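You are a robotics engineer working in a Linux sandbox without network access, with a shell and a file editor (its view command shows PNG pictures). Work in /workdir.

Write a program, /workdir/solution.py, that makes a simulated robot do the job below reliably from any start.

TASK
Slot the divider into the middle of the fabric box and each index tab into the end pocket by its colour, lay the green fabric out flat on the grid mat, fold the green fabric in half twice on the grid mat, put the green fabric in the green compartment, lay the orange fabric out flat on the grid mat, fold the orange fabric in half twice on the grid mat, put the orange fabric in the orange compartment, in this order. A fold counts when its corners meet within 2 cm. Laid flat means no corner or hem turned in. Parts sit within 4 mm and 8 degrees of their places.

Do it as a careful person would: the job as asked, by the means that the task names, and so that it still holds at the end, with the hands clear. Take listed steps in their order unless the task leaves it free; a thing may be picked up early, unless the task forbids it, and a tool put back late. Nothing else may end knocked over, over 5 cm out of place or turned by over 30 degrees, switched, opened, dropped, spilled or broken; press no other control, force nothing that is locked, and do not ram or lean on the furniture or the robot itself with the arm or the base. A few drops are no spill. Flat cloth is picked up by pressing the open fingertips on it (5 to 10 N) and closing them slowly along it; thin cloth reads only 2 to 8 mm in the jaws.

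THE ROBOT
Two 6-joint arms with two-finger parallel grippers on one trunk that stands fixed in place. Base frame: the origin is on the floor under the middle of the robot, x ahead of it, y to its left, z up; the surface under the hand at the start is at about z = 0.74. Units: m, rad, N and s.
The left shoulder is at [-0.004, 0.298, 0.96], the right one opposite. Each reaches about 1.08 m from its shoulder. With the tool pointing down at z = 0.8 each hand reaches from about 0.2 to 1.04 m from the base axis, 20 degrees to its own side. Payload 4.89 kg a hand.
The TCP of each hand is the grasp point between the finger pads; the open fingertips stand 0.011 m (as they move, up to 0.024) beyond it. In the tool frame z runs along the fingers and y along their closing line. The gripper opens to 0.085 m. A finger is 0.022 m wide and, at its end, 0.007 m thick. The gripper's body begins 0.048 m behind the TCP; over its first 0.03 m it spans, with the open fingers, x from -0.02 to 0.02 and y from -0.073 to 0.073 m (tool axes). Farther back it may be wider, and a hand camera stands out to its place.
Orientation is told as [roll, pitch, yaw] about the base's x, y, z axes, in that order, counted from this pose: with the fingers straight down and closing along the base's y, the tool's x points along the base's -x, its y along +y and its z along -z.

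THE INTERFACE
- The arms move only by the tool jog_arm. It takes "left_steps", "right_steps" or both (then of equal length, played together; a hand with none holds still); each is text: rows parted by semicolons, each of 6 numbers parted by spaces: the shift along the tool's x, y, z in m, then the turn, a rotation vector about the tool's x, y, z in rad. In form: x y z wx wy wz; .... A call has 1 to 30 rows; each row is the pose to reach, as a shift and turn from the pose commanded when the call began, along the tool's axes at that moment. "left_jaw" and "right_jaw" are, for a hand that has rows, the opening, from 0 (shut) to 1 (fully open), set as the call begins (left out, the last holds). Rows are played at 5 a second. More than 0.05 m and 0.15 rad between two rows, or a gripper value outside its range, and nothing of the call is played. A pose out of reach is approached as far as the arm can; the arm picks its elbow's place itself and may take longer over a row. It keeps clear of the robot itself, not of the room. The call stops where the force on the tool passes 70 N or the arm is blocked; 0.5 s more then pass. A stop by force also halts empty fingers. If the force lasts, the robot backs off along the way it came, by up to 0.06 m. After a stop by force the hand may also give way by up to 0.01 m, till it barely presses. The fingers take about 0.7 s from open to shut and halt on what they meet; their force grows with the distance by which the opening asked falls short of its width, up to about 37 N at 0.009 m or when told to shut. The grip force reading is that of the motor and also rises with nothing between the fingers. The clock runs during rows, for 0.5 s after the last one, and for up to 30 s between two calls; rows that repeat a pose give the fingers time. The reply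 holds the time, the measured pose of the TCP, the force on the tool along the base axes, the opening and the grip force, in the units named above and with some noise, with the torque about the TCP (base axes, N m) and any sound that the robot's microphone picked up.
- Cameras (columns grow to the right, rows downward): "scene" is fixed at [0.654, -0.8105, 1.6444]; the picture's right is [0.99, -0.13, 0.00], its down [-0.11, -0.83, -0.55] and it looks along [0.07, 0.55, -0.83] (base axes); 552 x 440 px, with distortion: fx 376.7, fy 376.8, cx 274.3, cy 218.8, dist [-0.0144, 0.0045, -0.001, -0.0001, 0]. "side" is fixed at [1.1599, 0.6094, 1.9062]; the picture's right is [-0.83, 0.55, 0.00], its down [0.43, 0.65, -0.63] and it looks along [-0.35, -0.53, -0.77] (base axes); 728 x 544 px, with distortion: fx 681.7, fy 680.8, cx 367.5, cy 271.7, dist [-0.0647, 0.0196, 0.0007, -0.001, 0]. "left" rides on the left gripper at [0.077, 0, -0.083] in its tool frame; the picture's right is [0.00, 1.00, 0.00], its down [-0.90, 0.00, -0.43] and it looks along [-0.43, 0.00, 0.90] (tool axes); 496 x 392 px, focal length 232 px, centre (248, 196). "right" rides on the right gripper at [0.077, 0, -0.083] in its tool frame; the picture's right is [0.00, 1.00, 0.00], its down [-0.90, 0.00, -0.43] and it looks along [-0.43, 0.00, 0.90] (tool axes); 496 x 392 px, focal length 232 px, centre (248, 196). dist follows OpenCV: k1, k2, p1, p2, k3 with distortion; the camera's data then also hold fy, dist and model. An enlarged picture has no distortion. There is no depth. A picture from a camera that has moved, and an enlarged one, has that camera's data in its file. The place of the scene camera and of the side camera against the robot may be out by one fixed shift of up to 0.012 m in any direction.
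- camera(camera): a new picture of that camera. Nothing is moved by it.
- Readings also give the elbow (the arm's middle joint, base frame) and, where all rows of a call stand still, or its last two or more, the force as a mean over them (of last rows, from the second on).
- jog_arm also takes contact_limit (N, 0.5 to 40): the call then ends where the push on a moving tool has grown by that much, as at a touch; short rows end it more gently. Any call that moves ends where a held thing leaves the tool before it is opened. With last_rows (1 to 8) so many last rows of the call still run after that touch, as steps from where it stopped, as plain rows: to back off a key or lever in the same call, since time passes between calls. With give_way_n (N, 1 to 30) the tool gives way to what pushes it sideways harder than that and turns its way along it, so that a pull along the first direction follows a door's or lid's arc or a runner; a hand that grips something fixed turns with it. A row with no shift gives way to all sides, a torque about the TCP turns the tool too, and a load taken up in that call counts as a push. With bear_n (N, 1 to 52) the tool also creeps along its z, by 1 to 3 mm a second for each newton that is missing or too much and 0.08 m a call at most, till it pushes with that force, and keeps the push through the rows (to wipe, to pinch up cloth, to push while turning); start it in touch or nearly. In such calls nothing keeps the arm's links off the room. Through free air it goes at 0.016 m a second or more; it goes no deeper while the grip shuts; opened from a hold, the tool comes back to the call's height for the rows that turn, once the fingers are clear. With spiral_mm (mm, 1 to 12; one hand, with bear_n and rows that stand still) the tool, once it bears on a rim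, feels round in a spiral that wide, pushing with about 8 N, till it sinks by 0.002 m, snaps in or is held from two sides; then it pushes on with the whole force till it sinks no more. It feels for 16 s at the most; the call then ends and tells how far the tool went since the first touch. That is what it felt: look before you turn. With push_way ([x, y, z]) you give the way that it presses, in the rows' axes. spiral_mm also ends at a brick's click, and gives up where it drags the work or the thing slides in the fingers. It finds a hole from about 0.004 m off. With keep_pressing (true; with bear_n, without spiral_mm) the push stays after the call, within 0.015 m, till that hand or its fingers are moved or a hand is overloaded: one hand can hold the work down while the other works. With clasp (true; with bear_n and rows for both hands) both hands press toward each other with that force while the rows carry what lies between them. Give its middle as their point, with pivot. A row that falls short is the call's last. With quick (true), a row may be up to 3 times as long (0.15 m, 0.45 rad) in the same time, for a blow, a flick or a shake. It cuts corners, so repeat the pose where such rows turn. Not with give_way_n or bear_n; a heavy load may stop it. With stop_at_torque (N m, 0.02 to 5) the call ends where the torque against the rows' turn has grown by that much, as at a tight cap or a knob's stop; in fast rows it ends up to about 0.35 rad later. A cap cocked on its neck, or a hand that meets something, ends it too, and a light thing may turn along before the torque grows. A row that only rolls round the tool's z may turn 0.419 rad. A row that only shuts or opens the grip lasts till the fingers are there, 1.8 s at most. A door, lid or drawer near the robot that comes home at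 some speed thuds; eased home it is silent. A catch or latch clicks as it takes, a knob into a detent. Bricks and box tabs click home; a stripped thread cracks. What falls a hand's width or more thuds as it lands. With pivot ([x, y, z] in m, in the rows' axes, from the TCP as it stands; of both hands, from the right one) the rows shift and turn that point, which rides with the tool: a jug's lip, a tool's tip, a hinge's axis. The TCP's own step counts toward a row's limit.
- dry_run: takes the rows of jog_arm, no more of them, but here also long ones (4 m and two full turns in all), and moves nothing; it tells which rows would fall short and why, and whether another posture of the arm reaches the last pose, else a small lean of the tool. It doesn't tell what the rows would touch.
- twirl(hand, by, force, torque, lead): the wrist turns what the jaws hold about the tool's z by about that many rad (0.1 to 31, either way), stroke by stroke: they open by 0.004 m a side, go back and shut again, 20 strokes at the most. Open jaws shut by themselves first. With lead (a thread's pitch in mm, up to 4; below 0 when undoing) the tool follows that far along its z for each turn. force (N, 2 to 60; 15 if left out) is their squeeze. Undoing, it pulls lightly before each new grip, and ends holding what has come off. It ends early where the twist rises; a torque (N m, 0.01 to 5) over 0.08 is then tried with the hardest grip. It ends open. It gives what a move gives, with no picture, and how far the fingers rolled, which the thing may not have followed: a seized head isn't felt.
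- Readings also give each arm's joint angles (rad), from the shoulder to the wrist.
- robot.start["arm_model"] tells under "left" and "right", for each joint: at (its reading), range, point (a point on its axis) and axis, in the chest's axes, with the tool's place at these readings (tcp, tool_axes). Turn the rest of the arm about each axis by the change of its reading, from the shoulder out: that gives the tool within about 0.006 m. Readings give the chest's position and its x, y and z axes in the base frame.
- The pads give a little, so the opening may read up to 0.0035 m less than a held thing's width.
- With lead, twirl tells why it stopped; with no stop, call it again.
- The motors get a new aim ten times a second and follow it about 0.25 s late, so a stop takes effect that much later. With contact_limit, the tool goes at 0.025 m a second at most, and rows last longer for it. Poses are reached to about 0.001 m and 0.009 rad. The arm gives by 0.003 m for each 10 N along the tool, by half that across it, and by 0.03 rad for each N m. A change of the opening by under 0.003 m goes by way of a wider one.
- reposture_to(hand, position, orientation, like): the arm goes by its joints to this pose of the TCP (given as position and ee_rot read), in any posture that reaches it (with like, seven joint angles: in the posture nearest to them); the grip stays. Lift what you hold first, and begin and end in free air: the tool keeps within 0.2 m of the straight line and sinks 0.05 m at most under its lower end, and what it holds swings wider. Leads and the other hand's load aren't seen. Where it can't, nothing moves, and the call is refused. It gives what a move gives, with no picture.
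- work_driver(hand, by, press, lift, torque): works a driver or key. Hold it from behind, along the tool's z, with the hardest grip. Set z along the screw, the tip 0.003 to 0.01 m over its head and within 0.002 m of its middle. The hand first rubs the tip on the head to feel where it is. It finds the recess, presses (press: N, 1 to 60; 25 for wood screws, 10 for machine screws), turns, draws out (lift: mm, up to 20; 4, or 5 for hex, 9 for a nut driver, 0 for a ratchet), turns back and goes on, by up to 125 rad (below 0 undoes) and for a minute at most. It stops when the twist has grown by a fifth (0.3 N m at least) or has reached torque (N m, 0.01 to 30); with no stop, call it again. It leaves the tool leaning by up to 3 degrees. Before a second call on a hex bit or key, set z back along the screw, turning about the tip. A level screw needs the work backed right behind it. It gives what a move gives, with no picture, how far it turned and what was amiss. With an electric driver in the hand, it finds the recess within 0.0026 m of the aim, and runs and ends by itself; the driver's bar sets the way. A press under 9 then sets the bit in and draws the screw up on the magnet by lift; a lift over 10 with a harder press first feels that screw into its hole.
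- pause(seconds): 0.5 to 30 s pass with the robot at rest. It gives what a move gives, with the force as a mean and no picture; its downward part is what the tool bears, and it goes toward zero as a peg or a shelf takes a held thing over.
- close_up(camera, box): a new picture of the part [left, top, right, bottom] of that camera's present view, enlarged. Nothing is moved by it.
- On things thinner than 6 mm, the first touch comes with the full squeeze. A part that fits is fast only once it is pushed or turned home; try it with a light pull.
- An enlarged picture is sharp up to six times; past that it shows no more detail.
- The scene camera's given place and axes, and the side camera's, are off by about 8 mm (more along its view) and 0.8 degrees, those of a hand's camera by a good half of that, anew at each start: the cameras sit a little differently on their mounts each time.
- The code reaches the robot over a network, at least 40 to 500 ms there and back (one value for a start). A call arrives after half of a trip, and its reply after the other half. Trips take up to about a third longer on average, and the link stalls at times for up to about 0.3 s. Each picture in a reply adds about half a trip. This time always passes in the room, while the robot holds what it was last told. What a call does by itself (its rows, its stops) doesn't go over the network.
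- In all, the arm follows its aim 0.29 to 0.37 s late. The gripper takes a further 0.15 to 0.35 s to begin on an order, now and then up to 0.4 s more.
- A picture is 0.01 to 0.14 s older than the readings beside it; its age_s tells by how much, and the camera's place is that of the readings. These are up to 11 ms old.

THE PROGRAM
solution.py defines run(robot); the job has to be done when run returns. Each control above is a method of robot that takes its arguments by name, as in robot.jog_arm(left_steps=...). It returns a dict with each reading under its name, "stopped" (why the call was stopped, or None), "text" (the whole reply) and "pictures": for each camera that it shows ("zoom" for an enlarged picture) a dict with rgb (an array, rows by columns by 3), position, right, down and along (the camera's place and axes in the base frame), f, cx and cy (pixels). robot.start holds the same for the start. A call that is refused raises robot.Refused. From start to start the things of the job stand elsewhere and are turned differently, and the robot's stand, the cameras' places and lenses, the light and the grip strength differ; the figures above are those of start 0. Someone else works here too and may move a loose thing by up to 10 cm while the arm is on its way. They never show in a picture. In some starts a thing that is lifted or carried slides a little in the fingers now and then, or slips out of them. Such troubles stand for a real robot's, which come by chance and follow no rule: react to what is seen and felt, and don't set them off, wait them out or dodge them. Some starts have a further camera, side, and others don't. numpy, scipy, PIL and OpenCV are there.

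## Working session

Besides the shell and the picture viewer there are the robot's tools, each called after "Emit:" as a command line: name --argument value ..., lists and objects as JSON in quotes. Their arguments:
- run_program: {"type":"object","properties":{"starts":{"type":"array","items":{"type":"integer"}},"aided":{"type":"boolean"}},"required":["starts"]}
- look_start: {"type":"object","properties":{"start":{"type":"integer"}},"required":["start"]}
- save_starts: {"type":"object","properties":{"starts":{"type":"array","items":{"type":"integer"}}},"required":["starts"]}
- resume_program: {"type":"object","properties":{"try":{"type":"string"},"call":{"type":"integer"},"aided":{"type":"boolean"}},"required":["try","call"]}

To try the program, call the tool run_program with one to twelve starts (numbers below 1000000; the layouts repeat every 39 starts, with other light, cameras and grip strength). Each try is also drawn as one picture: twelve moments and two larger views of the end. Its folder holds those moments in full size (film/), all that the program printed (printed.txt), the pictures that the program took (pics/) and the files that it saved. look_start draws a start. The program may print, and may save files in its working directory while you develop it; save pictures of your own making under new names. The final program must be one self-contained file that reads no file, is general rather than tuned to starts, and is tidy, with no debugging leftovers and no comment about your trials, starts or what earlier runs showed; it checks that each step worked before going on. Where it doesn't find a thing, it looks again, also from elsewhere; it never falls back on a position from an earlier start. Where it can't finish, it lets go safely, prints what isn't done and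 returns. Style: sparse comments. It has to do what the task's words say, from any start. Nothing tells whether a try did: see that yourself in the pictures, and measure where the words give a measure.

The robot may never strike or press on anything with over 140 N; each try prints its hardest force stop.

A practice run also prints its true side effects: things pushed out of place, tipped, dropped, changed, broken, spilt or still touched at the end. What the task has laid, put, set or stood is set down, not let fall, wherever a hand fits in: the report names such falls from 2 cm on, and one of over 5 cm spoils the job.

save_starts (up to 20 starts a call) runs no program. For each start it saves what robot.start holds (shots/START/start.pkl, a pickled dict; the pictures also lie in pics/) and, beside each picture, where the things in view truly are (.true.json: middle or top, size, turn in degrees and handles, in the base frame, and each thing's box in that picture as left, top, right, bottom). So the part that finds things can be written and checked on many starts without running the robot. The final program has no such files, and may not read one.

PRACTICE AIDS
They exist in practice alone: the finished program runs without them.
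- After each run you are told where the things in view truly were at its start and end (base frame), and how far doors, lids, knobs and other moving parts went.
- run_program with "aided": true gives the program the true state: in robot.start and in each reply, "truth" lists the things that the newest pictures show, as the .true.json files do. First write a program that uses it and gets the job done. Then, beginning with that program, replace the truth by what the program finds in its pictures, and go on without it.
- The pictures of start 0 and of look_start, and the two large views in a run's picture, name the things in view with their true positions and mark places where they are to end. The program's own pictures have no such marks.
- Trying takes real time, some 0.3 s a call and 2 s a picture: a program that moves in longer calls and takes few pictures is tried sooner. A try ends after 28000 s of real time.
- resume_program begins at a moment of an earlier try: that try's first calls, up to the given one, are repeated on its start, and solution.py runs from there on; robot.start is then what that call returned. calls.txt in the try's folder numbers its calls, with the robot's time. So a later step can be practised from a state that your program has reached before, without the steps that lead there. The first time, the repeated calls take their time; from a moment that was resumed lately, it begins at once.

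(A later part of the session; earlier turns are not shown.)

```bash
cd /workdir && cat src/10_vision.py src/30_cloth.py
```

```text
# ---------------------------------------------------------------- pictures

class View:
    """A picture with its camera's place; R's columns are the picture's right, down and along."""

    def __init__(self, picture, white=None):
        self.rgb = picture['rgb']
        self.p = np.array(picture['position'], float)
        self.R = Rotation.from_matrix(np.column_stack([picture[k] for k in ('right', 'down', 'along')])).as_matrix()
        self.f = np.array([picture['f'], picture.get('fy') or picture['f']], float)
        self.centre = np.array([picture['cx'], picture['cy']], float) - 0.5
        self.dist = np.zeros(5) if picture.get('dist') is None else np.array(picture['dist'], float)
        self.size = np.array(self.rgb.shape[1::-1])
        self.white = np.ones(3) if white is None else white

    def project(self, points):
        d = (np.asarray(points, float) - self.p) @ self.R
        xy = d[..., :2] / np.maximum(d[..., 2:], 1e-3)
        if self.dist.any():
            r2 = np.minimum((xy ** 2).sum(-1, keepdims=True), 1.5)
            xy = xy * (1 + self.dist[0] * r2 + self.dist[1] * r2 ** 2)
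        return xy * self.f + self.centre

    def rays(self, pixels):
        xy = (np.asarray(pixels, float) - self.centre) / self.f
        r2 = (xy ** 2).sum(-1, keepdims=True)
        xy = xy / (1 + self.dist[0] * r2 + self.dist[1] * r2 ** 2)
        d = np.concatenate([xy, np.ones_like(r2)], -1) @ self.R.T
        return d / np.linalg.norm(d, axis=-1, keepdims=True)

    def on_plane(self, pixels, z):
        d = self.rays(pixels)
        return self.p + d * (z - self.p[2]) / np.minimum(d[..., 2:], -1e-3)

    def inside(self, pixels, margin=0):
        return ((pixels >= margin) & (pixels <= self.size - 1 - margin)).all(-1)

    def scale(self, point):
        """Pixels per metre at a point."""
        return self.f[0] / max((point - self.p) @ self.R[:, 2], 0.02)

    def tones(self, blur=0.8):
        """Log ratios red/green and blue/green after white balance, and the brightness."""
        rgb = cv2.GaussianBlur(self.rgb.astype(np.float32), (0, 0), blur) / self.white.astype(np.float32)
        log = np.log(rgb + 4)
        return log[..., 0] - log[..., 1], log[..., 2] - log[..., 1], rgb.mean(-1)


def sample(image, pixels, order=1):
    return ndimage.map_coordinates(image, [pixels[..., 1], pixels[..., 0]], order=order, mode='nearest')


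def disc(radius):
    return cv2.getStructuringElement(cv2.MORPH_ELLIPSE, (2 * max(int(round(radius)), 1) + 1,) * 2)


def morph(mask, operation, radius):
    return cv2.morphologyEx(mask.astype(np.uint8), operation, disc(radius)) > 0


def blobs(mask, least=1):
    """The connected patches of a mask, largest first."""
    n, labels, stats, _ = cv2.connectedComponentsWithStats(mask.astype(np.uint8))
    order = 1 + np.argsort(-stats[1:, cv2.CC_STAT_AREA])
    return [labels == i for i in order[:12] if stats[i, cv2.CC_STAT_AREA] >= least]


def outline(mask):
    contours = cv2.findContours(mask.astype(np.uint8), cv2.RETR_EXTERNAL, cv2.CHAIN_APPROX_NONE)[0]
    return max(contours, key=len)[:, 0].astype(float)


class Chart:
    """A level map of part of the table, with its first axis along the columns."""

    def __init__(self, centre, half, step, angle=0.0):
        self.step, self.axes = step, np.array([heading(angle), heading(angle + np.pi / 2)])
        self.origin = centre - np.asarray(half) @ self.axes
        columns, rows = (int(2 * h / step) + 1 for h in half)
        self.points = self.place(np.stack(np.meshgrid(np.arange(columns), np.arange(rows)), -1))

    def place(self, cells):
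        return self.origin + np.asarray(cells, float) * self.step @ self.axes

    def cell(self, points):
        return (points - self.origin) @ self.axes.T / self.step

    def draw(self, view, image):
        """The image as it lies on the map; zero where the view does not reach."""
        pixels = view.project(self.points).astype(np.float32)
        return cv2.remap(image.astype(np.float32), pixels, None, cv2.INTER_LINEAR)


def find_edges(view, image, points, tangents, reach, signs=None):
    """Searches across projected edges for the steepest step; gives pixels, normals and steepness."""
    pixels = view.project(points)
    along = view.project(points + 1e-4 * tangents) - pixels
    along /= np.maximum(np.linalg.norm(along, axis=1, keepdims=True), 1e-9)
    normals = along[:, ::-1] * [1, -1]
    if signs is not None:
        normals *= np.sign(((view.project(points + 1e-4 * signs) - pixels) * normals).sum(1, keepdims=True) + 1e-12)
    offsets = np.arange(-np.ceil(reach) - 2, np.ceil(reach) + 2.1, 0.5)
    lines = pixels[:, None] + offsets[:, None] * normals[:, None]
    layers = image.reshape(image.shape[:2] + (-1,)).transpose(2, 0, 1)
    profile = np.array([sum(sample(layer, lines + k * along[:, None]) for k in (-2, 0, 2)) / 3 for layer in layers])
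    slope = ndimage.gaussian_filter1d(profile, 2.0, axis=2, order=1, mode='nearest') * 2
    slope = np.linalg.norm(slope, axis=0) if signs is None else slope[0]
    best = 3 + (slope * (1 - 0.3 * (offsets / offsets[-1]) ** 2))[:, 3:-3].argmax(1)
    before, peak, after = (slope[np.arange(len(best)), best + k] for k in (-1, 0, 1))
    shift = np.clip(0.5 * (before - after) / np.minimum(before - 2 * peak + after, -1e-9), -1, 1)
    found = pixels + (offsets[best] + 0.5 * shift)[:, None] * normals
    usable = view.inside(lines[:, 0], 2) & view.inside(lines[:, -1], 2) & (np.abs(shift) < 1)
    return found, normals, np.where(usable, peak, 0.0)


def rectangle(half_u, half_v, spacing):
    """Points round a rectangle, with the directions along and out of its sides."""
    points, tangents, normals = [], [], []
    for out, reach, span in (([1, 0, 0], half_u, half_v), ([0, 1, 0], half_v, half_u)):
        for out in (np.array(out, float), -np.array(out, float)):
            along = np.cross(UP, out)
            for s in np.arange(-span + spacing, span - spacing / 2, spacing):
                points.append(out * reach + along * s)
                tangents.append(along)
                normals.append(out)
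    return np.array(points), np.array(tangents), np.array(normals)


class Frame:
    """Where a thing is and how it is turned."""

    def __init__(self, p, R):
        self.p, self.R = np.array(p, float), np.array(R, float)

    @classmethod
    def flat(cls, p, angle):
        return cls(p, turn(angle * UP))

    def place(self, local):
        return self.p + np.asarray(local, float) @ self.R.T

    def local(self, points):
        return (np.asarray(points, float) - self.p) @ self.R

    def nudged(self, change):
        """Shifted and turned along its own axes."""
        return Frame(self.place(change[:3]), self.R @ turn(change[3:]))

    def holding(self, inner):
        return Frame(self.place(inner.p), self.R @ inner.R)

    def relative(self, other):
        return Frame(self.local(other.p), self.R.T @ other.R)

    def inverse(self):
        return Frame(-self.p @ self.R, self.R.T)


# ---------------------------------------------------------------- cameras and the mat

MAT = np.array([0.32, 0.35])
TABLE_GUESS = 0.74


def mat_blue(view):
    red, blue, bright = view.tones()
    return (blue - red > 0.25) & (blue > 0.08) & (bright > 35)


def spot_mat(views):
    """The grid mat's rough place, from the view that shows most of it."""
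    chart = Chart(np.array([0.8, 0.0, TABLE_GUESS]), (0.55, 1.0), 0.004)
    best = (0.6, None)
    for view in views:
        for blob in blobs(morph(chart.draw(view, mat_blue(view)) > 0.5, cv2.MORPH_OPEN, 2), 2000):
            corners = chart.place(cv2.boxPoints(cv2.minAreaRect(outline(blob).astype(np.float32))))
            sides = sorted([corners[1] - corners[0], corners[2] - corners[1]], key=norm)
            misfit = np.abs([norm(s) for s in sides] / MAT - 1).max()
            score = min(blob.sum() * chart.step ** 2 / MAT.prod(), 1) - 5 * misfit
            if score > best[0]:
                best = (score, Frame.flat(corners.mean(0), wrap(bearing(sides[0]), np.pi)))
    return best[1]


def table_white(view, mat):
    """A camera's colour cast, from the bare table just outside the mat."""
    pixels = view.project(mat.place(rectangle(*(MAT / 2 + 0.015), 0.005)[0]))
    pixels = pixels[view.inside(pixels, 2)].astype(int)
    rgb = cv2.blur(view.rgb, (3, 3))[pixels[:, 1], pixels[:, 0]] + 1.0
    tone = np.log(rgb / rgb[:, 1:2])
    pale = (np.abs(tone - [0.07, 0, -0.03]).max(1) < 0.25) & (rgb[:, 1] > 60) & (rgb.max(1) < 252)
    return np.exp(np.median(tone[pale], axis=0)) if pale.sum() > 10 else None


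def calibrate(shots, mat):
    """Fits the mat's place and each hand camera's seat to the mat's edges in several views."""
    points, tangents, normals = rectangle(*(MAT / 2), 0.008)
    hands = sorted({hand for hand, _ in shots})
    given = [Frame(view.p, view.R) for _, view in shots]
    spread = np.r_[[0.05, 0.05, 0.002], 0.2, np.tile([0.006] * 3 + [0.012] * 3, len(hands))]

    def seat(x):
        seats = {hand: x[4 + 6 * i:10 + 6 * i] for i, hand in enumerate(hands)}
        for (hand, view), frame in zip(shots, given):
            moved = frame.nudged(seats[hand])
            view.p, view.R = moved.p, moved.R
        return mat.nudged(np.r_[x[:3], 0, 0, x[3]]), seats

    def misses(x):
        placed = seat(x)[0].place(points)
        return [((view.project(placed[keep]) - found) * across).sum(1) for (_, view), (keep, found, across) in zip(shots, edges)]

    x = np.zeros(len(spread))
    tones = [(view.tones(), np.sqrt(view.rgb[..., 0].astype(np.float32))) for _, view in shots]
    for reach in (24, 12, 6, 3, 2):
        now, edges = seat(x)[0], []
        for (_, view), ((red, blue, bright), image) in zip(shots, tones):
            found, across, steep = find_edges(view, image, now.place(points), tangents @ now.R.T, reach, normals @ now.R.T)
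            inner, outer = found - 6 * across, found + 5 * across
            keep = (steep > 0.1) & (sample(blue - red, inner) > 0.2) & (np.abs(sample(blue - red, outer)) < 0.15)
            edges.append((keep, found[keep], across[keep]))
        x = least_squares(lambda x: np.r_[np.concatenate(misses(x)), 0.7 * x / spread], x, x_scale=spread,
                          loss='soft_l1', f_scale=reach / 5, max_nfev=12).x
    fits = {hand: np.concatenate([m for m, (h, _) in zip(misses(x), shots) if h == hand]) for hand in hands}
    if any(len(m) < 150 or np.median(np.abs(m)) > 0.8 for m in fits.values()):
        raise Trouble('the hand cameras do not agree on the mat')
    return seat(x)


class Eyes:
    """Takes pictures and corrects them for colour cast and for the hand cameras' seats."""

    def __init__(self, body):
        self.body = body
        self.first = {name: View(picture) for name, picture in body.now['pictures'].items()}
        self.fixed = [name for name in self.first if name not in HANDS]
        self.white = {}
        self.seats = {hand: np.zeros(6) for hand in HANDS}
        self.mounts = {hand: Frame(*body.pose(hand)).relative(self.first[hand]) for hand in HANDS}

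    def expected(self, camera, pose=None):
        """The view as the camera would give it, for aiming."""
        view = View.__new__(View)
        view.__dict__.update(self.first[camera].__dict__)
        if camera in HANDS:
            frame = Frame(*(pose or self.body.pose(camera))).holding(self.mounts[camera]).nudged(self.seats[camera])
            view.p, view.R = frame.p, frame.R
        return view

    def look(self, camera, points=None, margin=0.02):
        """A new picture, enlarged to what lies round the given points."""
        view = self.expected(camera)
        box = None
        if points is not None:
            pixels, pad = view.project(points), margin * view.scale(np.mean(points, axis=0))
            low, high = pixels.min(0) - pad, pixels.max(0) + pad
            size = np.minimum(np.maximum(high - low, view.size / 6), view.size)
            corner = np.clip((low + high - size) / 2, 0, view.size - size)
            box = [int(v) for v in np.r_[corner, corner + size]] if (size < 0.9 * view.size).all() else None
        robot = self.body.robot
        reply = robot.camera(camera=camera) if box is None else robot.close_up(camera=camera, box=box)
        view = View(next(iter(reply['pictures'].values())), self.white.get(camera))
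        if camera in HANDS:
            view.tool = Frame(view.p, view.R).holding(self.mounts[camera].inverse())
            frame = Frame(view.p, view.R).nudged(self.seats[camera])
            view.p, view.R = frame.p, frame.R
        return view

    def aimed(self, hand, target, direction, distance, closing):
        """The tool's pose at which its camera sees a target from a distance, clear of the fingers."""
        R = tool_frame(direction, closing) @ turn([0.0, 0.2, 0.0])
        return target - unit(direction) * distance - R @ self.mounts[hand].p, R


# ---------------------------------------------------------------- seeing the fabrics

SIDE = 0.25


def dyed(view, colour):
    red, blue, bright = view.tones()
    if colour == 'green':
        return (red < -0.13) & (blue < -0.06) & (bright > 12)
    return (red > 0.22) & (blue < -0.08) & (blue > -1.55 * red) & (bright > 12)


def cloth_mask(view, colour, near, allowed=True):
    """The fabric's pixels: its dyed squares or stripes, and the pale threads among them."""
    mm = view.scale(near) / 1000
    core = morph(dyed(view, colour) & allowed, cv2.MORPH_OPEN, 0.6 * mm)
    fringe = morph(core, cv2.MORPH_DILATE, 5.5 * mm)
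    bluish = view.tones()[1] > 0.11
    around = [cv2.GaussianBlur((m & ~fringe).astype(np.float32), (0, 0), 4 * mm) for m in (bluish, ~bluish)]
    mask = morph(core, cv2.MORPH_CLOSE, 6 * mm) | (fringe & (around[0] > 4 * around[1]))
    return morph(mask & ~bluish, cv2.MORPH_CLOSE, 1.2 * mm)


def fit_line(points):
    """A point on the line through most of the points, and its direction in their order."""
    x, y, px, py = cv2.fitLine(points[:, :2].astype(np.float32) * 1000, cv2.DIST_HUBER, 1.0, 0.01, 0.01).ravel()
    along = np.array([x, y, 0.0])
    return np.array([px / 1000, py / 1000, points[0, 2]]), along * np.sign(along @ (points[-1] - points[0]))


def crossing(first, second):
    (p, a), (q, b) = first, second
    return p + a * np.cross(q - p, b)[2] / np.cross(a, b)[2]


class Corner:
    """Where two hems meet, or would meet if the tip were not turned in."""

    def __init__(self, tip, inward, index, missing=0.0, merit=0.0):
        self.tip, self.inward, self.index, self.missing, self.merit = tip, inward, index, missing, merit


class Cloth:
    """A fabric as it lies in one picture: its outline, hems and corners."""

    def __init__(self, view, colour, near, half=0.27, free=None):
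        self.chart = chart = Chart(near, (half, half), 0.001)
        mask = chart.draw(view, cloth_mask(view, colour, near)) > 0.5
        patches = blobs(mask if free is None else mask & free(chart.points), 400)
        if not patches:
            raise Trouble('the %s fabric is not in view' % colour)
        self.mask = ndimage.binary_fill_holes(patches[0])
        self.area = self.mask.sum() * chart.step ** 2
        self.middle = chart.points[self.mask].mean(0)
        edge = outline(self.mask)[::-1]
        run = np.r_[0, np.cumsum(np.linalg.norm(np.diff(edge, axis=0), axis=1))]
        edge = np.column_stack([np.interp(np.arange(run[-1]), run, c) for c in edge.T])
        self.edge = chart.place(ndimage.gaussian_filter1d(edge, 1.0, axis=0, mode='wrap'))
        self.seen = view.inside(view.project(self.edge), 3) & (np.abs(self.edge - near).max(1) < half - 0.004)
        self.read_weave(view)
        self.corners = self.find_corners()

    def read_weave(self, view):
        """Marks the stretches of the outline that run with the pattern, as hems do and most folds do not."""
        ink = self.chart.draw(view, np.log(view.rgb[..., 2] + 4.0))
        self.ink = ink = cv2.GaussianBlur(ink, (0, 0), 1.0) - cv2.GaussianBlur(ink, (0, 0), 6.0)
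        slope = (cv2.Sobel(ink, -1, 1, 0) + 1j * cv2.Sobel(ink, -1, 0, 1)) * morph(self.mask, cv2.MORPH_ERODE, 3)
        weave = np.abs(slope) ** 2 * np.exp(4j * np.angle(slope))
        cells = self.chart.cell(self.edge)
        local = sum(k * sample(cv2.GaussianBlur(part, (0, 0), 6), cells) for k, part in ((1, weave.real), (1j, weave.imag)))
        along = np.roll(self.edge, -7, 0) - np.roll(self.edge, 7, 0)
        slant = np.abs(wrap(np.arctan2(along[:, 1], along[:, 0]) - np.angle(local) / 4, np.pi / 2))
        self.hem = (slant < 0.25) & self.seen

    def evenness(self, tip, first, second):
        """How much of the pattern inside a corner is explained by threads along its two hems."""
        steps = np.arange(0.0, 0.032, 0.001)
        patch = sample(self.ink, self.chart.cell(tip + steps[:, None, None] * first + steps[:, None] * second))
        return float((patch.mean(0).var() + patch.mean(1).var()) / (patch.var() + 1e-6))

    def stretch(self, first, last):
        return np.arange(first, last) % len(self.edge)

    def find_corners(self):
        along = np.roll(self.edge, -8, 0) - np.roll(self.edge, 8, 0)
        before, after = np.roll(along, 22, 0), np.roll(along, -22, 0)
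        bend = np.arctan2(np.cross(before, after)[:, 2], (before * after).sum(1))
        found = []
        for i in np.flatnonzero((bend > 0.7) & self.seen)[::3]:
            for gap, length in ((4, 24), (6, 44), (16, 40), (28, 40)):
                sides = self.stretch(i - gap - length, i - gap), self.stretch(i + gap, i + gap + length)
                hem = min(self.hem[side].mean() for side in sides)
                if hem < 0.6:
                    continue
                lines = [fit_line(self.edge[side]) for side in sides]
                if np.cross(lines[0][1], lines[1][1])[2] < 0.92:
                    continue
                tip, inward = crossing(*lines), unit(lines[1][1] - lines[0][1])
                ragged = max(np.abs(np.cross(self.edge[side] - p, a)[:, 2]).mean() for side, (p, a) in zip(sides, lines))
                missing = max(((self.edge[self.stretch(i - gap, i + gap)] - tip) @ inward).min(), 0.0)
                even = self.evenness(tip + inward * (0.01 + missing), -lines[0][1], lines[1][1])
                merit = hem * np.sqrt(even) * min(1.0, 0.6 + length / 100) - 150 * ragged - 10 * missing
                found.append(Corner(tip, inward, i, missing, merit))
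        corners = []
        for corner in sorted(found, key=lambda c: -c.merit):
            if corner.merit > 0.1 and all(norm(corner.tip - c.tip) > 0.04 for c in corners):
                corners.append(corner)
        return corners

    def joined(self, first, second):
        """Whether one whole hem is seen to run from the first corner to the second."""
        side = self.stretch(first.index, first.index + (second.index - first.index) % len(self.edge))
        return abs(len(side) * self.chart.step / SIDE - 1) < 0.15 and self.hem[side[15:-15]].mean() > 0.75

    def point(self):
        """The sharpest point of the outline, for want of a true corner."""
        before, after = (np.roll(self.edge, k, 0) - self.edge for k in (30, -30))
        depth = np.cross(after, before)[:, 2] / np.linalg.norm(after - before, axis=1)
        i = int(np.argmax(np.where(self.seen, depth, -1)))
        return Corner(self.edge[i], level(before[i] + after[i]), i)

    def box(self, direction):
        """Middle, axis, length and width of the rectangle that the outline fills, with the axis nearest a direction."""
        points = cv2.boxPoints(cv2.minAreaRect(self.edge[:, :2].astype(np.float32)))
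        points = np.column_stack([points, np.full(4, self.edge[0, 2])])
        lines = []
        for a, b in zip(points, np.roll(points, -1, 0)):
            off = np.abs(np.cross(self.edge - a, unit(b - a))[:, 2])
            share = (self.edge - a) @ (b - a) / norm(b - a) ** 2
            lines.append(fit_line(self.edge[(off < 0.03) & (np.abs(share - 0.5) < 0.35)]))
        points = np.array([crossing(a, b) for a, b in zip(lines, lines[1:] + lines[:1])])
        first, second = (points[1] - points[0] + points[2] - points[3]) / 2, (points[3] - points[0] + points[2] - points[1]) / 2
        first, second = sorted([first, second], key=lambda v: -abs(unit(v) @ direction))
        return points.mean(0), np.cross(unit(second), UP) * np.sign(np.cross(unit(second), UP) @ direction), norm(first), norm(second)
```

```bash
cd /workdir && cat src/40_fabric.py src/dev.py src/dev2.py body.py
```

```text
# ---------------------------------------------------------------- handling the fabrics

FINGERTIP = 0.0245
PLEAT = 0.028
DEPTH = 0.032
HOLDING = 0.0007


def raised(pose, by):
    return pose[0] + by * UP, pose[1]


class Grip:
    """One hand's pinch: the fingers close along 'inward', which points to the bulk of the cloth."""

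    def __init__(self, arm, point, inward, side, tilt=0.0):
        self.arm, self.point, self.inward, self.side, self.tilt = arm, point, inward, side, tilt
        self.roll = 0.0

    def start(self):
        self.roll = 0.0
        return self.pose(self.point, self.inward)

    def pose(self, point, inward, down=True):
        """The fingertips at a point, leant out no more than the reach asks; None if that does not help."""
        out = self.arm.outward(point)
        axis = inward * np.sign(np.cross(out, inward)[2]) if down else np.cross(UP, out)
        for lean in (0.0, 0.08, 0.16, 0.25, 0.35) + (() if down else (0.5, 0.65, 0.8)):
            R = turn(-axis * lean) @ leaning(self.side * inward, self.tilt)
            p = point - R @ [-0.009 * np.clip(R[2, 0] / 0.2, -1, 1), 0, FINGERTIP]
            q = self.arm.solve(p + (0.06 * UP if down else 0.025 * out), R, any_roll=True)
            if q is not None:
                self.roll += wrap(q[5] - self.roll)
                return p, turn(self.arm.forward(q)[3][5] * (np.clip(self.roll, -2.85, 2.85) - self.roll)) @ R
        return None


class Fabric:
    """Spreads one fabric on the mat, folds it and puts it away."""

    def __init__(self, cell, colour):
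        self.cell, self.body, self.eyes, self.mat, self.colour = cell, cell.body, cell.eyes, cell.mat, colour
        self.held = {}

    def flat(self, point):
        return at_height(point, self.mat.p[2])

    def survey(self, near=None, tag='survey'):
        near = self.mat.p if near is None else self.flat(near)
        out = self.body.arms['right'].outward(near)
        pose = self.eyes.aimed('right', near, 0.1 * out - UP, 0.42, self.mat.R[:, 1])
        self.body.sweep({'right': [pose], 'left': [self.cell.park('left')]}, jaws={hand: FULL_OPEN for hand in HANDS})
        view = self.eyes.look('right', near + rectangle(0.18, 0.2, 0.05)[0] @ self.mat.R.T, 0.0, tag=tag)
        return Cloth(view, self.colour, near + 0.002 * UP, free=self.cell.free)

    def choose(self, wanted, finish, hands=(HANDS, HANDS[::-1]), tilts=(0.0,)):
        """The best grips for a list of (point, inward), judged there and at the station that finish(grips) gives."""
        best = (-np.inf, None)
        for hands, tilt, sides in itertools.product(hands, tilts, itertools.product((1, -1), repeat=len(wanted))):
            grips = {}
            for hand, side, (point, inward), (other, _) in zip(hands, sides, wanted, wanted[::-1]):
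                away = np.sign(leaning(side * inward)[:, 0] @ (point - other))
                grips[hand] = Grip(self.body.arms[hand], self.flat(point), inward, side, tilt * away)
            score = 0.0
            for station in (None, finish(grips)):
                poses = {hand: grip.pose(*station[hand]) if station else grip.start() for hand, grip in grips.items()}
                room = -1.0 if None in poses.values() else self.body.room(poses) if len(poses) == 2 else 1.0
                if room < 0.015:
                    break
                score += min(room, 0.06) - 0.3 * sum(1 + R[2, 2] for _, R in poses.values())
                score -= sum(0.003 * abs(grip.roll) + 0.2 * max(abs(grip.roll) - 2.7, 0) for grip in grips.values())
            else:
                best = max(best, (score, grips), key=lambda option: option[0])
        return best[1]

    def press(self, force, rows, jaw=None):
        self.body.stay(list(self.held), rows, jaw, bear_n=force)

    def pinch(self, grips, opening=PLEAT, force=7):
        if grips is None:
            raise Trouble('the %s fabric is out of reach' % self.colour)
        body, self.held = self.body, dict(grips)
        poses = {hand: grip.start() for hand, grip in grips.items()}
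        body.sweep({hand: [raised(pose, 0.06)] for hand, pose in poses.items()}, jaws={hand: opening for hand in grips})
        body.sweep({hand: [raised(pose, 0.004)] for hand, pose in poses.items()}, 0.12)
        self.press(force, 4)
        self.press(force, 5, 0.0)
        body.sweep({hand: [raised(body.pose(hand), 0.025)] for hand in grips}, 0.1)
        note('pinched', [(h, body.width(h), body.now[h + '_gripper_force']) for h in grips])
        self.check_hold()

    def check_hold(self):
        if any(self.body.width(hand) < HOLDING for hand in self.held):
            raise Trouble('the %s fabric is not in the fingers' % self.colour)

    def carry(self, stations, speed=0.2, **options):
        """Takes the held points through stations, each a dict of hand: (point, inward)."""
        routes = {hand: [grip.pose(*s[hand], down=s[hand][0][2] < self.mat.p[2] + 0.03) for s in stations]
                  for hand, grip in self.held.items()}
        if any(pose is None for route in routes.values() for pose in route):
            raise Trouble('the way with the %s fabric is out of reach' % self.colour)
        stopped = self.body.sweep(routes, speed, **options)
        self.check_hold()
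        return stopped

    def smooth_out(self, force=3, opening=PLEAT + 0.008):
        """Undoes the pleats: opens the fingers while they press, and draws the slack outward."""
        body = self.body
        self.press(force, 3)
        self.press(force, 5, opening)
        paths = {}
        for hand, grip in self.held.items():
            p, R = body.pose(hand)
            paths[hand] = [(p - grip.side * level(R[:, 1]) * s * (opening / 2 + 0.003), R) for s in np.linspace(0.25, 1, 4)]
        body.play(paths, bear_n=force)
        self.let_go(opening)

    def let_go(self, opening):
        self.body.sweep({hand: [raised(self.body.pose(hand), 0.06)] for hand in self.held}, 0.15, {hand: opening for hand in self.held})
        self.held = {}

    def set_down(self):
        """Lowers whatever is still held onto the mat and opens the fingers."""
        body = self.body
        holding = [hand for hand in self.held if body.width(hand) > HOLDING]
        body.sweep({hand: [raised(body.pose(hand), 0.0 if hand in holding else 0.05)] for hand in self.held})
        if holding:
            self.held = {hand: self.held[hand] for hand in holding}
            body.sweep({hand: [raised(body.pose(hand), self.mat.p[2] + 0.04 - body.pose(hand)[0][2])] for hand in holding})
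            body.stay(holding, 3, 0.04)
        self.let_go(0.04)

    def draw_out(self, corner, swing=0.0):
        """Hangs the fabric from one point and trails it across the mat."""
        station = lambda v, z: {'right': (self.mat.place([-0.01, v, z]), turn(swing * UP) @ self.mat.R[:, 1])}
        point = corner.tip + corner.inward * (DEPTH + corner.missing / 2)
        self.pinch(self.choose([(point, corner.inward)], lambda _: station(-0.16, 0.0), [('right',)]))
        self.carry([{'right': (self.flat(point) + 0.3 * UP, corner.inward)}, station(0.16, 0.33)], ease=True)
        self.carry([station(0.13, 0.29), station(-0.13, 0.05), station(-0.17, 0.012), station(-0.16, 0.003)], 0.13)
        self.smooth_out()

    def pair(self, middle, angle, span, height, inwards):
        """A station with the left hand and the right a span apart, on a line turned from the mat's width."""
        frame = Frame.flat(self.mat.place([*middle, height]), bearing(self.mat.R[:, 0]) + angle)
        return {hand: (frame.place([0, sign * span / 2, 0]), frame.R @ inwards[hand]) for hand, sign in zip(HANDS, (1, -1))}

    @staticmethod
    def lead(grips):
        """1 if the held edge of the cloth is the far one once the left hand is on the left, else -1."""
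        across = grips['left'].point - grips['right'].point
        return -np.sign(sum(np.cross(grip.inward, across)[2] for grip in grips.values()))

    def sheet(self, grips, ahead, height, wide=0.0):
        lead, span = self.lead(grips), SIDE - np.sqrt(2) * (DEPTH + PLEAT / 2)
        inwards = {hand: unit([-lead, -sign, 0]) for hand, sign in zip(HANDS, (1, -1))}
        return self.pair((lead * ahead - 0.01, 0.01), 0.0, span + wide, height, inwards)

    def lay_out(self, grips):
        """Hangs the fabric from two corners and lays it down with its lower hem trailing."""
        self.pinch(grips)
        lead, station = self.lead(grips), lambda *where: self.sheet(grips, *where)
        self.carry([station(-0.05, 0.27, -0.012)], ease=True)
        for wide in np.arange(-0.006, 0.035, 0.006):
            self.carry([station(-0.05, 0.27, wide)])
            pull = (self.body.force('right') - self.body.force('left')) @ self.mat.R[:, 1] / 2
            note('pull', wide, pull)
            if pull > 1.5:
                break
        wide -= 0.003
        start = -0.2 if lead > 0 else -0.17
        self.carry([station(start, 0.25, wide), station(start, 0.21, wide)], ease=True)
        self.cell.snapshot('sheet')
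        self.carry([station(u, z, wide) for u, z in ((0.06, 0.045), (0.1, 0.012), (0.092, 0.003))], 0.12)
        self.smooth_out()

    def is_flat(self, cloth):
        corners = sorted(cloth.corners[:4], key=lambda c: c.index)
        return (len(corners) == 4 and cloth.area > 0.95 * SIDE ** 2 and max(c.missing for c in corners) < 0.006
                and all(abs(norm(a.tip - b.tip) - SIDE) < 0.012 for a, b in zip(corners, corners[1:] + corners[:1])))

    def spread(self, near, tries=6):
        cloth, swings = self.survey(near), itertools.cycle(self.cell.swings)
        for _ in range(tries):
            note('cloth', cloth.area, [(self.mat.local(c.tip)[:2], round(c.merit, 2), round(c.missing, 3)) for c in cloth.corners])
            if self.is_flat(cloth):
                return cloth
            pairs = []
            for a, b in itertools.permutations([c for c in cloth.corners if c.merit > 0.35], 2):
                if cloth.joined(a, b):
                    grips = self.choose([(c.tip + c.inward * DEPTH, c.inward) for c in (a, b)], lambda g: self.sheet(g, 0.1, 0.0))
                    if grips:
                        pairs.append((a.merit + b.merit, len(pairs), grips))
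            try:
                if pairs:
                    note('lay_out')
                    self.lay_out(max(pairs)[2])
                else:
                    swing = next(swings)
                    note('draw_out', swing)
                    self.draw_out(cloth.corners[0] if cloth.corners else cloth.point(), swing)
            except Trouble as trouble:
                note(trouble)
                self.set_down()
            cloth = self.survey()
        note('cloth', cloth.area, [(self.mat.local(c.tip)[:2], round(c.merit, 2), round(c.missing, 3)) for c in cloth.corners])
        return cloth

    def halve(self, box, angle, middle, lead, hands=2, force=7):
        """Lifts the fabric by its middle line, so that the halves hang together, and lays them down as one."""
        centre, along, length, width = box
        span, hang = (width - 0.03) * (hands - 1), (length - PLEAT) / 2
        sense = np.sign(along @ turn(angle * UP) @ self.mat.R[:, 0])
        inwards = {hand: np.array([sense, 0, 0]) for hand in HANDS}
        station = lambda s, z: self.pair(middle + lead * heading(angle)[:2] * s, angle, span, z, inwards)
        wanted = [(centre + sign * sense * np.cross(UP, along) * span / 2, along) for sign in (1, -1)][:hands]
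        grips = self.choose(wanted, lambda _: station(hang / 2, 0.0), [HANDS[-hands:]], (0.0, 0.38) if span < 0.15 and hands == 2 else (0.0,))
        self.pinch(grips, force=force)
        self.carry([{hand: (grip.point + (hang + 0.025) * UP, grip.inward) for hand, grip in grips.items()}], 0.12)
        self.carry([station(-hang / 2 - 0.05, hang + 0.025)], ease=True)
        self.cell.snapshot('halves')
        self.carry([station(s, z) for s, z in ((-hang / 2 - 0.03, hang - 0.005), (hang / 2 - 0.035, 0.035), (hang / 2 - 0.005, 0.006))], 0.1)
        self.body.stay(list(self.held), 3, 0.03)
        self.let_go(0.03)

    def stow(self, spine, inward, floor, way):
        self.pinch(self.choose([(spine + inward * 0.012, inward)], lambda _: {'left': (floor, -way)}, [('left',)]), 0.036)
        grip = self.held['left']
        self.carry([{'left': (grip.point + 0.06 * UP + inward * 0.02, inward)}, {'left': (grip.point + 0.19 * UP + inward * 0.05, inward)},
                    {'left': (floor - way * 0.06 + 0.2 * UP, -way)}], ease=True)
        self.cell.snapshot('packet')
        self.carry([{'left': (floor + way * s + z * UP, -way)} for s, z in ((-0.062, 0.112), (-0.045, 0.09), (0.025, 0.035), (0.047, 0.008))], 0.08)
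        self.body.stay(['left'], 3, 0.022)
        self.let_go(0.022)


import os, pickle, time, sys, traceback
START=int(os.getcwd().split('start')[-1].split('_')[0]) if 'start' in os.getcwd() else 0
np.set_printoptions(precision=4,suppress=True,linewidth=200)
LOG=[]; T0=time.time(); BODY=[]
def note(*a):
    with open('notes.txt','a') as f: print('[%d %.0f %.0f]'%(BODY[0].robot._n if BODY else 0,BODY[0].now['time'] if BODY else 0,time.time()-T0),*a,file=f)
_look=Eyes.look
def look(self,camera,points=None,margin=0.02,tag=''):
    v=_look(self,camera,points,margin)
    d=dict(v.__dict__)
    if 'tool' in d: d['tool']=(v.tool.p,v.tool.R)
    LOG.append(dict(tag=tag or sys._getframe(1).f_code.co_name,cam=camera,view=d,pic=dict(rgb=v.rgb),read={k:x for k,x in self.body.now.items() if k not in('pictures','text')}))
    v.index=len(LOG)-1
    return v
Eyes.look=look
def savelog(): pickle.dump(LOG,open('log.pkl','wb'))
def thing(tr,name):
    for t in tr or []:
        if t['name']==name: return t
def show(b,h,tag=''):
    r=b.now; note(tag,h,r[h+'_position'],r[h+'_ee_rot'],'F',r[h+'_wrist_force'],'w',r[h+'_gripper_width'],r[h+'_gripper_force'],r['stopped'])
def park_pose(b,h):
    base=b.arms[h].base
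    return np.array([0.50,0.12 if h=='left' else -0.50,1.05]),TOOL_DOWN
def setup(robot):
    b=Body(robot); BODY.append(b); e=Eyes(b)
    mat=spot_mat(list(e.first.values()))
    shots=[]
    for h in HANDS:
        other=HANDS[h=='left']; out=b.arms[h].outward(mat.p); side=np.cross(UP,out)
        plan=[(35,0,0,.40),(38,-22,-75,.33),(25,15,70,.36),(55,0,0,.34)] if h=='left' else [(5,0,0,.42),(15,60,-80,.33),(25,0,150,.34),(15,-70,80,.36)]
        for k,(tilt,az,roll,dist) in enumerate(plan):
            d=-UP*np.cos(np.radians(tilt))+turn(UP*np.radians(az))@out*np.sin(np.radians(tilt))
            p,R=e.aimed(h,mat.p,d,dist,turn(UP*np.radians(roll))@side)
            if b.arms[h].solve(p,R) is None: note('unreachable',h,k); continue
            b.sweep({h:[(p,R)],other:[park_pose(b,other)]} if k==0 else {h:[(p,R)]}); b.wait(0.5)
            v=e.look(h,tag='cal')
            if k==0:
                mat=spot_mat([v]) or mat; v.white=e.white[h]=table_white(v,mat)
            shots.append((h,v))
    t=time.process_time()
    mat,seats=calibrate(shots,mat); e.seats=seats
    note('mat',mat.p,np.degrees(bearing(mat.R[:,0])),seats,time.process_time()-t)
    for c in e.fixed: e.white[c]=table_white(e.first[c],mat)
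    return b,e,mat
def grip_pose(b,h,point,d,prefer=None,lean0=0):
    opts=[]
    for lean in np.radians([0,10,20,30,40]):
        for dev in np.radians([0,15,-15,30,-30]):
            for sg in (1,-1):
                c=turn(UP*dev)@d*sg
                if prefer is not None and c@prefer<0: continue
                R=leaning(c); s=1 if -R[:,0]@b.arms[h].outward(point)>0 else -1
                opts.append((lean+1.5*abs(dev)+(0.05 if s<0 else 0),c,lean*s))
    for _,c,lean in sorted(opts,key=lambda o:o[0]):
        p,R=fingertip_pose(point,c,lean)
        if b.arms[h].solve(p,R) is not None and b.arms[h].solve(p+0.05*UP,R) is not None: return p,R
    raise Trouble('reach %s %s'%(h,point))
def up(pose,dz): return pose[0]+dz*UP,pose[1]
def pinch(b,poses,op=0.036,f=7):
    hs=list(poses)
    b.sweep({h:[up(poses[h],0.07)] for h in hs},jaws={h:op for h in hs})
    b.sweep({h:[up(poses[h],0.006)] for h in hs},speed=0.12)
    for h in hs:
        pw=b.pose(h)[1].T@-UP
        b.stay([h],4,bear_n=f,push_way=list(map(float,pw))); show(b,h,'bear')
        b.stay([h],5,jaw=0,bear_n=f,push_way=list(map(float,pw))); show(b,h,'pinched')
    b.sweep({h:[up(b.pose(h),0.03)] for h in hs},speed=0.1)
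    for h in hs: show(b,h,'up')
    if not all(b.width(h)>0.0007 for h in hs): raise Trouble('missed')
def tip(b,h): p,R=b.pose(h); return p+R[:,2]*FINGERTIP
def lying(e,v,col,mat):
    ch=Chart(mat.p+0.002*UP,(0.24,0.26),0.001,bearing(mat.R[:,0]))
    m=ch.draw(v,cloth_mask(v,col,mat.p))>0.5
    m&=mat.local(ch.points)[...,1]<0.19
    m=blobs(m)[0]
    return ch,m,ch.place(outline(m))
def inward(C,k,r=0.035):
    n=np.linalg.norm(C-C[k],axis=1)<r
    w=C[n]-C[k]; w=w[np.linalg.norm(w,axis=1)>r*0.4]; w/=np.linalg.norm(w,axis=1)[:,None]
    return level(w.mean(0))
def survey(b,e,mat,tag,extra={}):
    h='right'; out=b.arms[h].outward(mat.p)
    b.sweep({h:[e.aimed(h,mat.p,-UP+0.1*out,0.42,mat.R[:,1])],**extra},jaws={h:0.085})
    return e.look(h,mat.place([[x,y,0] for x in(-.17,.17) for y in(-.18,.18)]),0.0,tag=tag)
def fixed(e,mat,tag):
    for c in e.fixed: e.look(c,mat.place([[x,y,z] for x in(-.17,.17) for y in(-.18,.18) for z in (0,.3)]),0.0,tag=tag)
def resume(robot,run):
    class P: start=pickle.load(open(f'/workdir/shots/{START}/start.pkl','rb'))
    b=Body(P); e=Eyes(b); b.robot=robot; BODY.append(b)
    shots=[]
    for x in pickle.load(open(f'/workdir/runs/{run}/log.pkl','rb')):
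        if x['tag']=='cal':
            v=View.__new__(View); v.__dict__.update(x['view']); M=Frame.flat([.725,-.226,.74],np.radians(-9))
            if x['cam'] not in e.white: e.white[x['cam']]=table_white(v,M)
            v.white=e.white[x['cam']]; shots.append((x['cam'],v))
    mat,e.seats=calibrate(shots,M)
    for c in e.fixed: e.white[c]=table_white(e.first[c],mat)
    b.wait(0.5)
    return b,e,mat
def peek(b,e,h,point,d,dist,size,tag,closing=None):
    if closing is None: closing=np.cross(UP,b.arms[h].outward(point))
    for c in (closing,-closing):
        p,R=e.aimed(h,point,d,dist,c)
        if b.arms[h].solve(p,R) is not None: break
    else: note('peek unreachable',tag); return
    b.move(h,p,R,jaw=0.085)
    return e.look(h,[point],size,tag=tag)
def quad(C):
    box=cv2.boxPoints(cv2.minAreaRect(C[:,:2].astype(np.float32)))
    return np.c_[box,np.full(4,C[0,2])]
_play=Body.play
def play(self,paths,jaws=None,**o):
    r=_play(self,paths,jaws,**o)
    for h,pa in paths.items():
        p,R=self.pose(h); dp=norm(p-pa[-1][0]); dr=norm(rotvec(R.T@pa[-1][1]))
        if r or ((dp>0.006 or dr>0.04) and 'bear_n' not in o and 'contact_limit' not in o): note('OFF',h,'%.4f %.3f'%(dp,dr),r,self.now['text'][:200].replace('\n',' '))
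    return r
Body.play=play
def quick_setup(robot):
    b=Body(robot); BODY.append(b); e=Eyes(b); mat=Frame.flat([.725,-.226,.74],np.radians(-9))
    for c in e.fixed: e.white[c]=table_white(e.first[c],mat)
    shots=[]; h='right'; out=b.arms[h].outward(mat.p); side=np.cross(UP,out)
    for k,(tilt,az,roll,dist) in enumerate([(5,0,0,.42),(15,60,-80,.33),(15,-70,80,.36)]):
        d=-UP*np.cos(np.radians(tilt))+turn(UP*np.radians(az))@out*np.sin(np.radians(tilt))
        p,R=e.aimed(h,mat.p,d,dist,turn(UP*np.radians(roll))@side)
        b.sweep({h:[(p,R)],'left':[park_pose(b,'left')]})
        v=e.look(h,tag='cal')
        if k==0: v.white=e.white[h]=table_white(v,mat)
        v.white=e.white[h]; shots.append((h,v))
    mat,seats=calibrate(shots,mat); e.seats.update(seats); mat.p[2]=0.74
    return b,e,mat
def tips(C,span=0.025,limit=2.0):
    n=int(span/0.001); a=np.roll(C,n,0)-C; c=np.roll(C,-n,0)-C
    ang=np.arccos(np.clip((a*c).sum(1)/np.linalg.norm(a,axis=1)/np.linalg.norm(c,axis=1),-1,1))
    area=np.sum(C[:,0]*np.roll(C[:,1],-1)-C[:,1]*np.roll(C[:,0],-1))
    ang[np.cross(c,a)[:,2]*area<0]=9
    out=[]
    for k in np.argsort(ang):
        if ang[k]>limit: break
        if all(norm(C[k]-q[0])>0.05 for q in out): out.append((C[k],level(unit(a[k])+unit(c[k])),ang[k]))
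    return out
class Cell:
    def __init__(s,robot):
        s.body,s.eyes,s.mat=quick_setup(robot)
    def park(s,h): return park_pose(s.body,h)
    def free(s,p): return s.mat.local(p)[...,1]<0.19
    def snapshot(s,tag):
        c=s.eyes.fixed[-1]; s.eyes.look(c,[s.body.pose(h)[0]+dz*UP for h in HANDS for dz in (0,-0.25) if s.body.width(h)<0.02],0.08,tag=tag)
def closeups(f,pts,tag):
    b,e=f.body,f.eyes
    for p in pts: peek(b,e,'right',p,-UP+0.5*b.arms['right'].outward(p),0.2,0.045,tag)
def chain(robot):
    global DEPTH,PLEAT
    cell=Cell(robot); mat=cell.mat; U,V=mat.R[:,0],mat.R[:,1]
    col=['green','orange'][START%2]; k=START//2
    cell.swings=list(np.roll([0,np.pi/2,np.pi],-(k%3))) if col=='orange' else [0,np.pi/2]
    DEPTH=[0.032,0.026][k//3%2]
    f=Fabric(cell,col)
    cloth=f.spread(np.array([.62,-.47,.74] if col=='green' else [.79,-.56,.74]),tries=4)
    if cloth.area<0.054: return
    box=cloth.box(U); note('box',box)
    f.halve(box,-0.7,np.array([-0.02,0.02]),-1)
    cloth=f.survey(tag='fold1'); a=turn(-0.7*UP); box=cloth.box(a@V); note('box',box)
    f.halve(box,0.85,np.array([-0.06,0.04]),1,hands=2-k%2)
    cloth=f.survey(tag='fold2'); a=turn(0.85*UP)@U; box=cloth.box(a); note('box',box)
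    closeups(f,[box[0]-box[1]*box[2]/2+s*np.cross(UP,box[1])*box[3]/2 for s in(1,-1)],'fold2c')
    cell.body.move('right',*cell.park('right'))
    floor=np.array([.719,.069,.746] if col=='green' else [.891,.042,.746])
    f.stow(box[0]+box[1]*box[2]/2,-box[1],floor,V)
    peek(cell.body,cell.eyes,'left',floor,-UP+0.6*cell.body.arms['left'].outward(floor),0.3,0.1,'stowed')
def run(robot):
    try: chain(robot)
    except Exception: note(traceback.format_exc())
    savelog()
```

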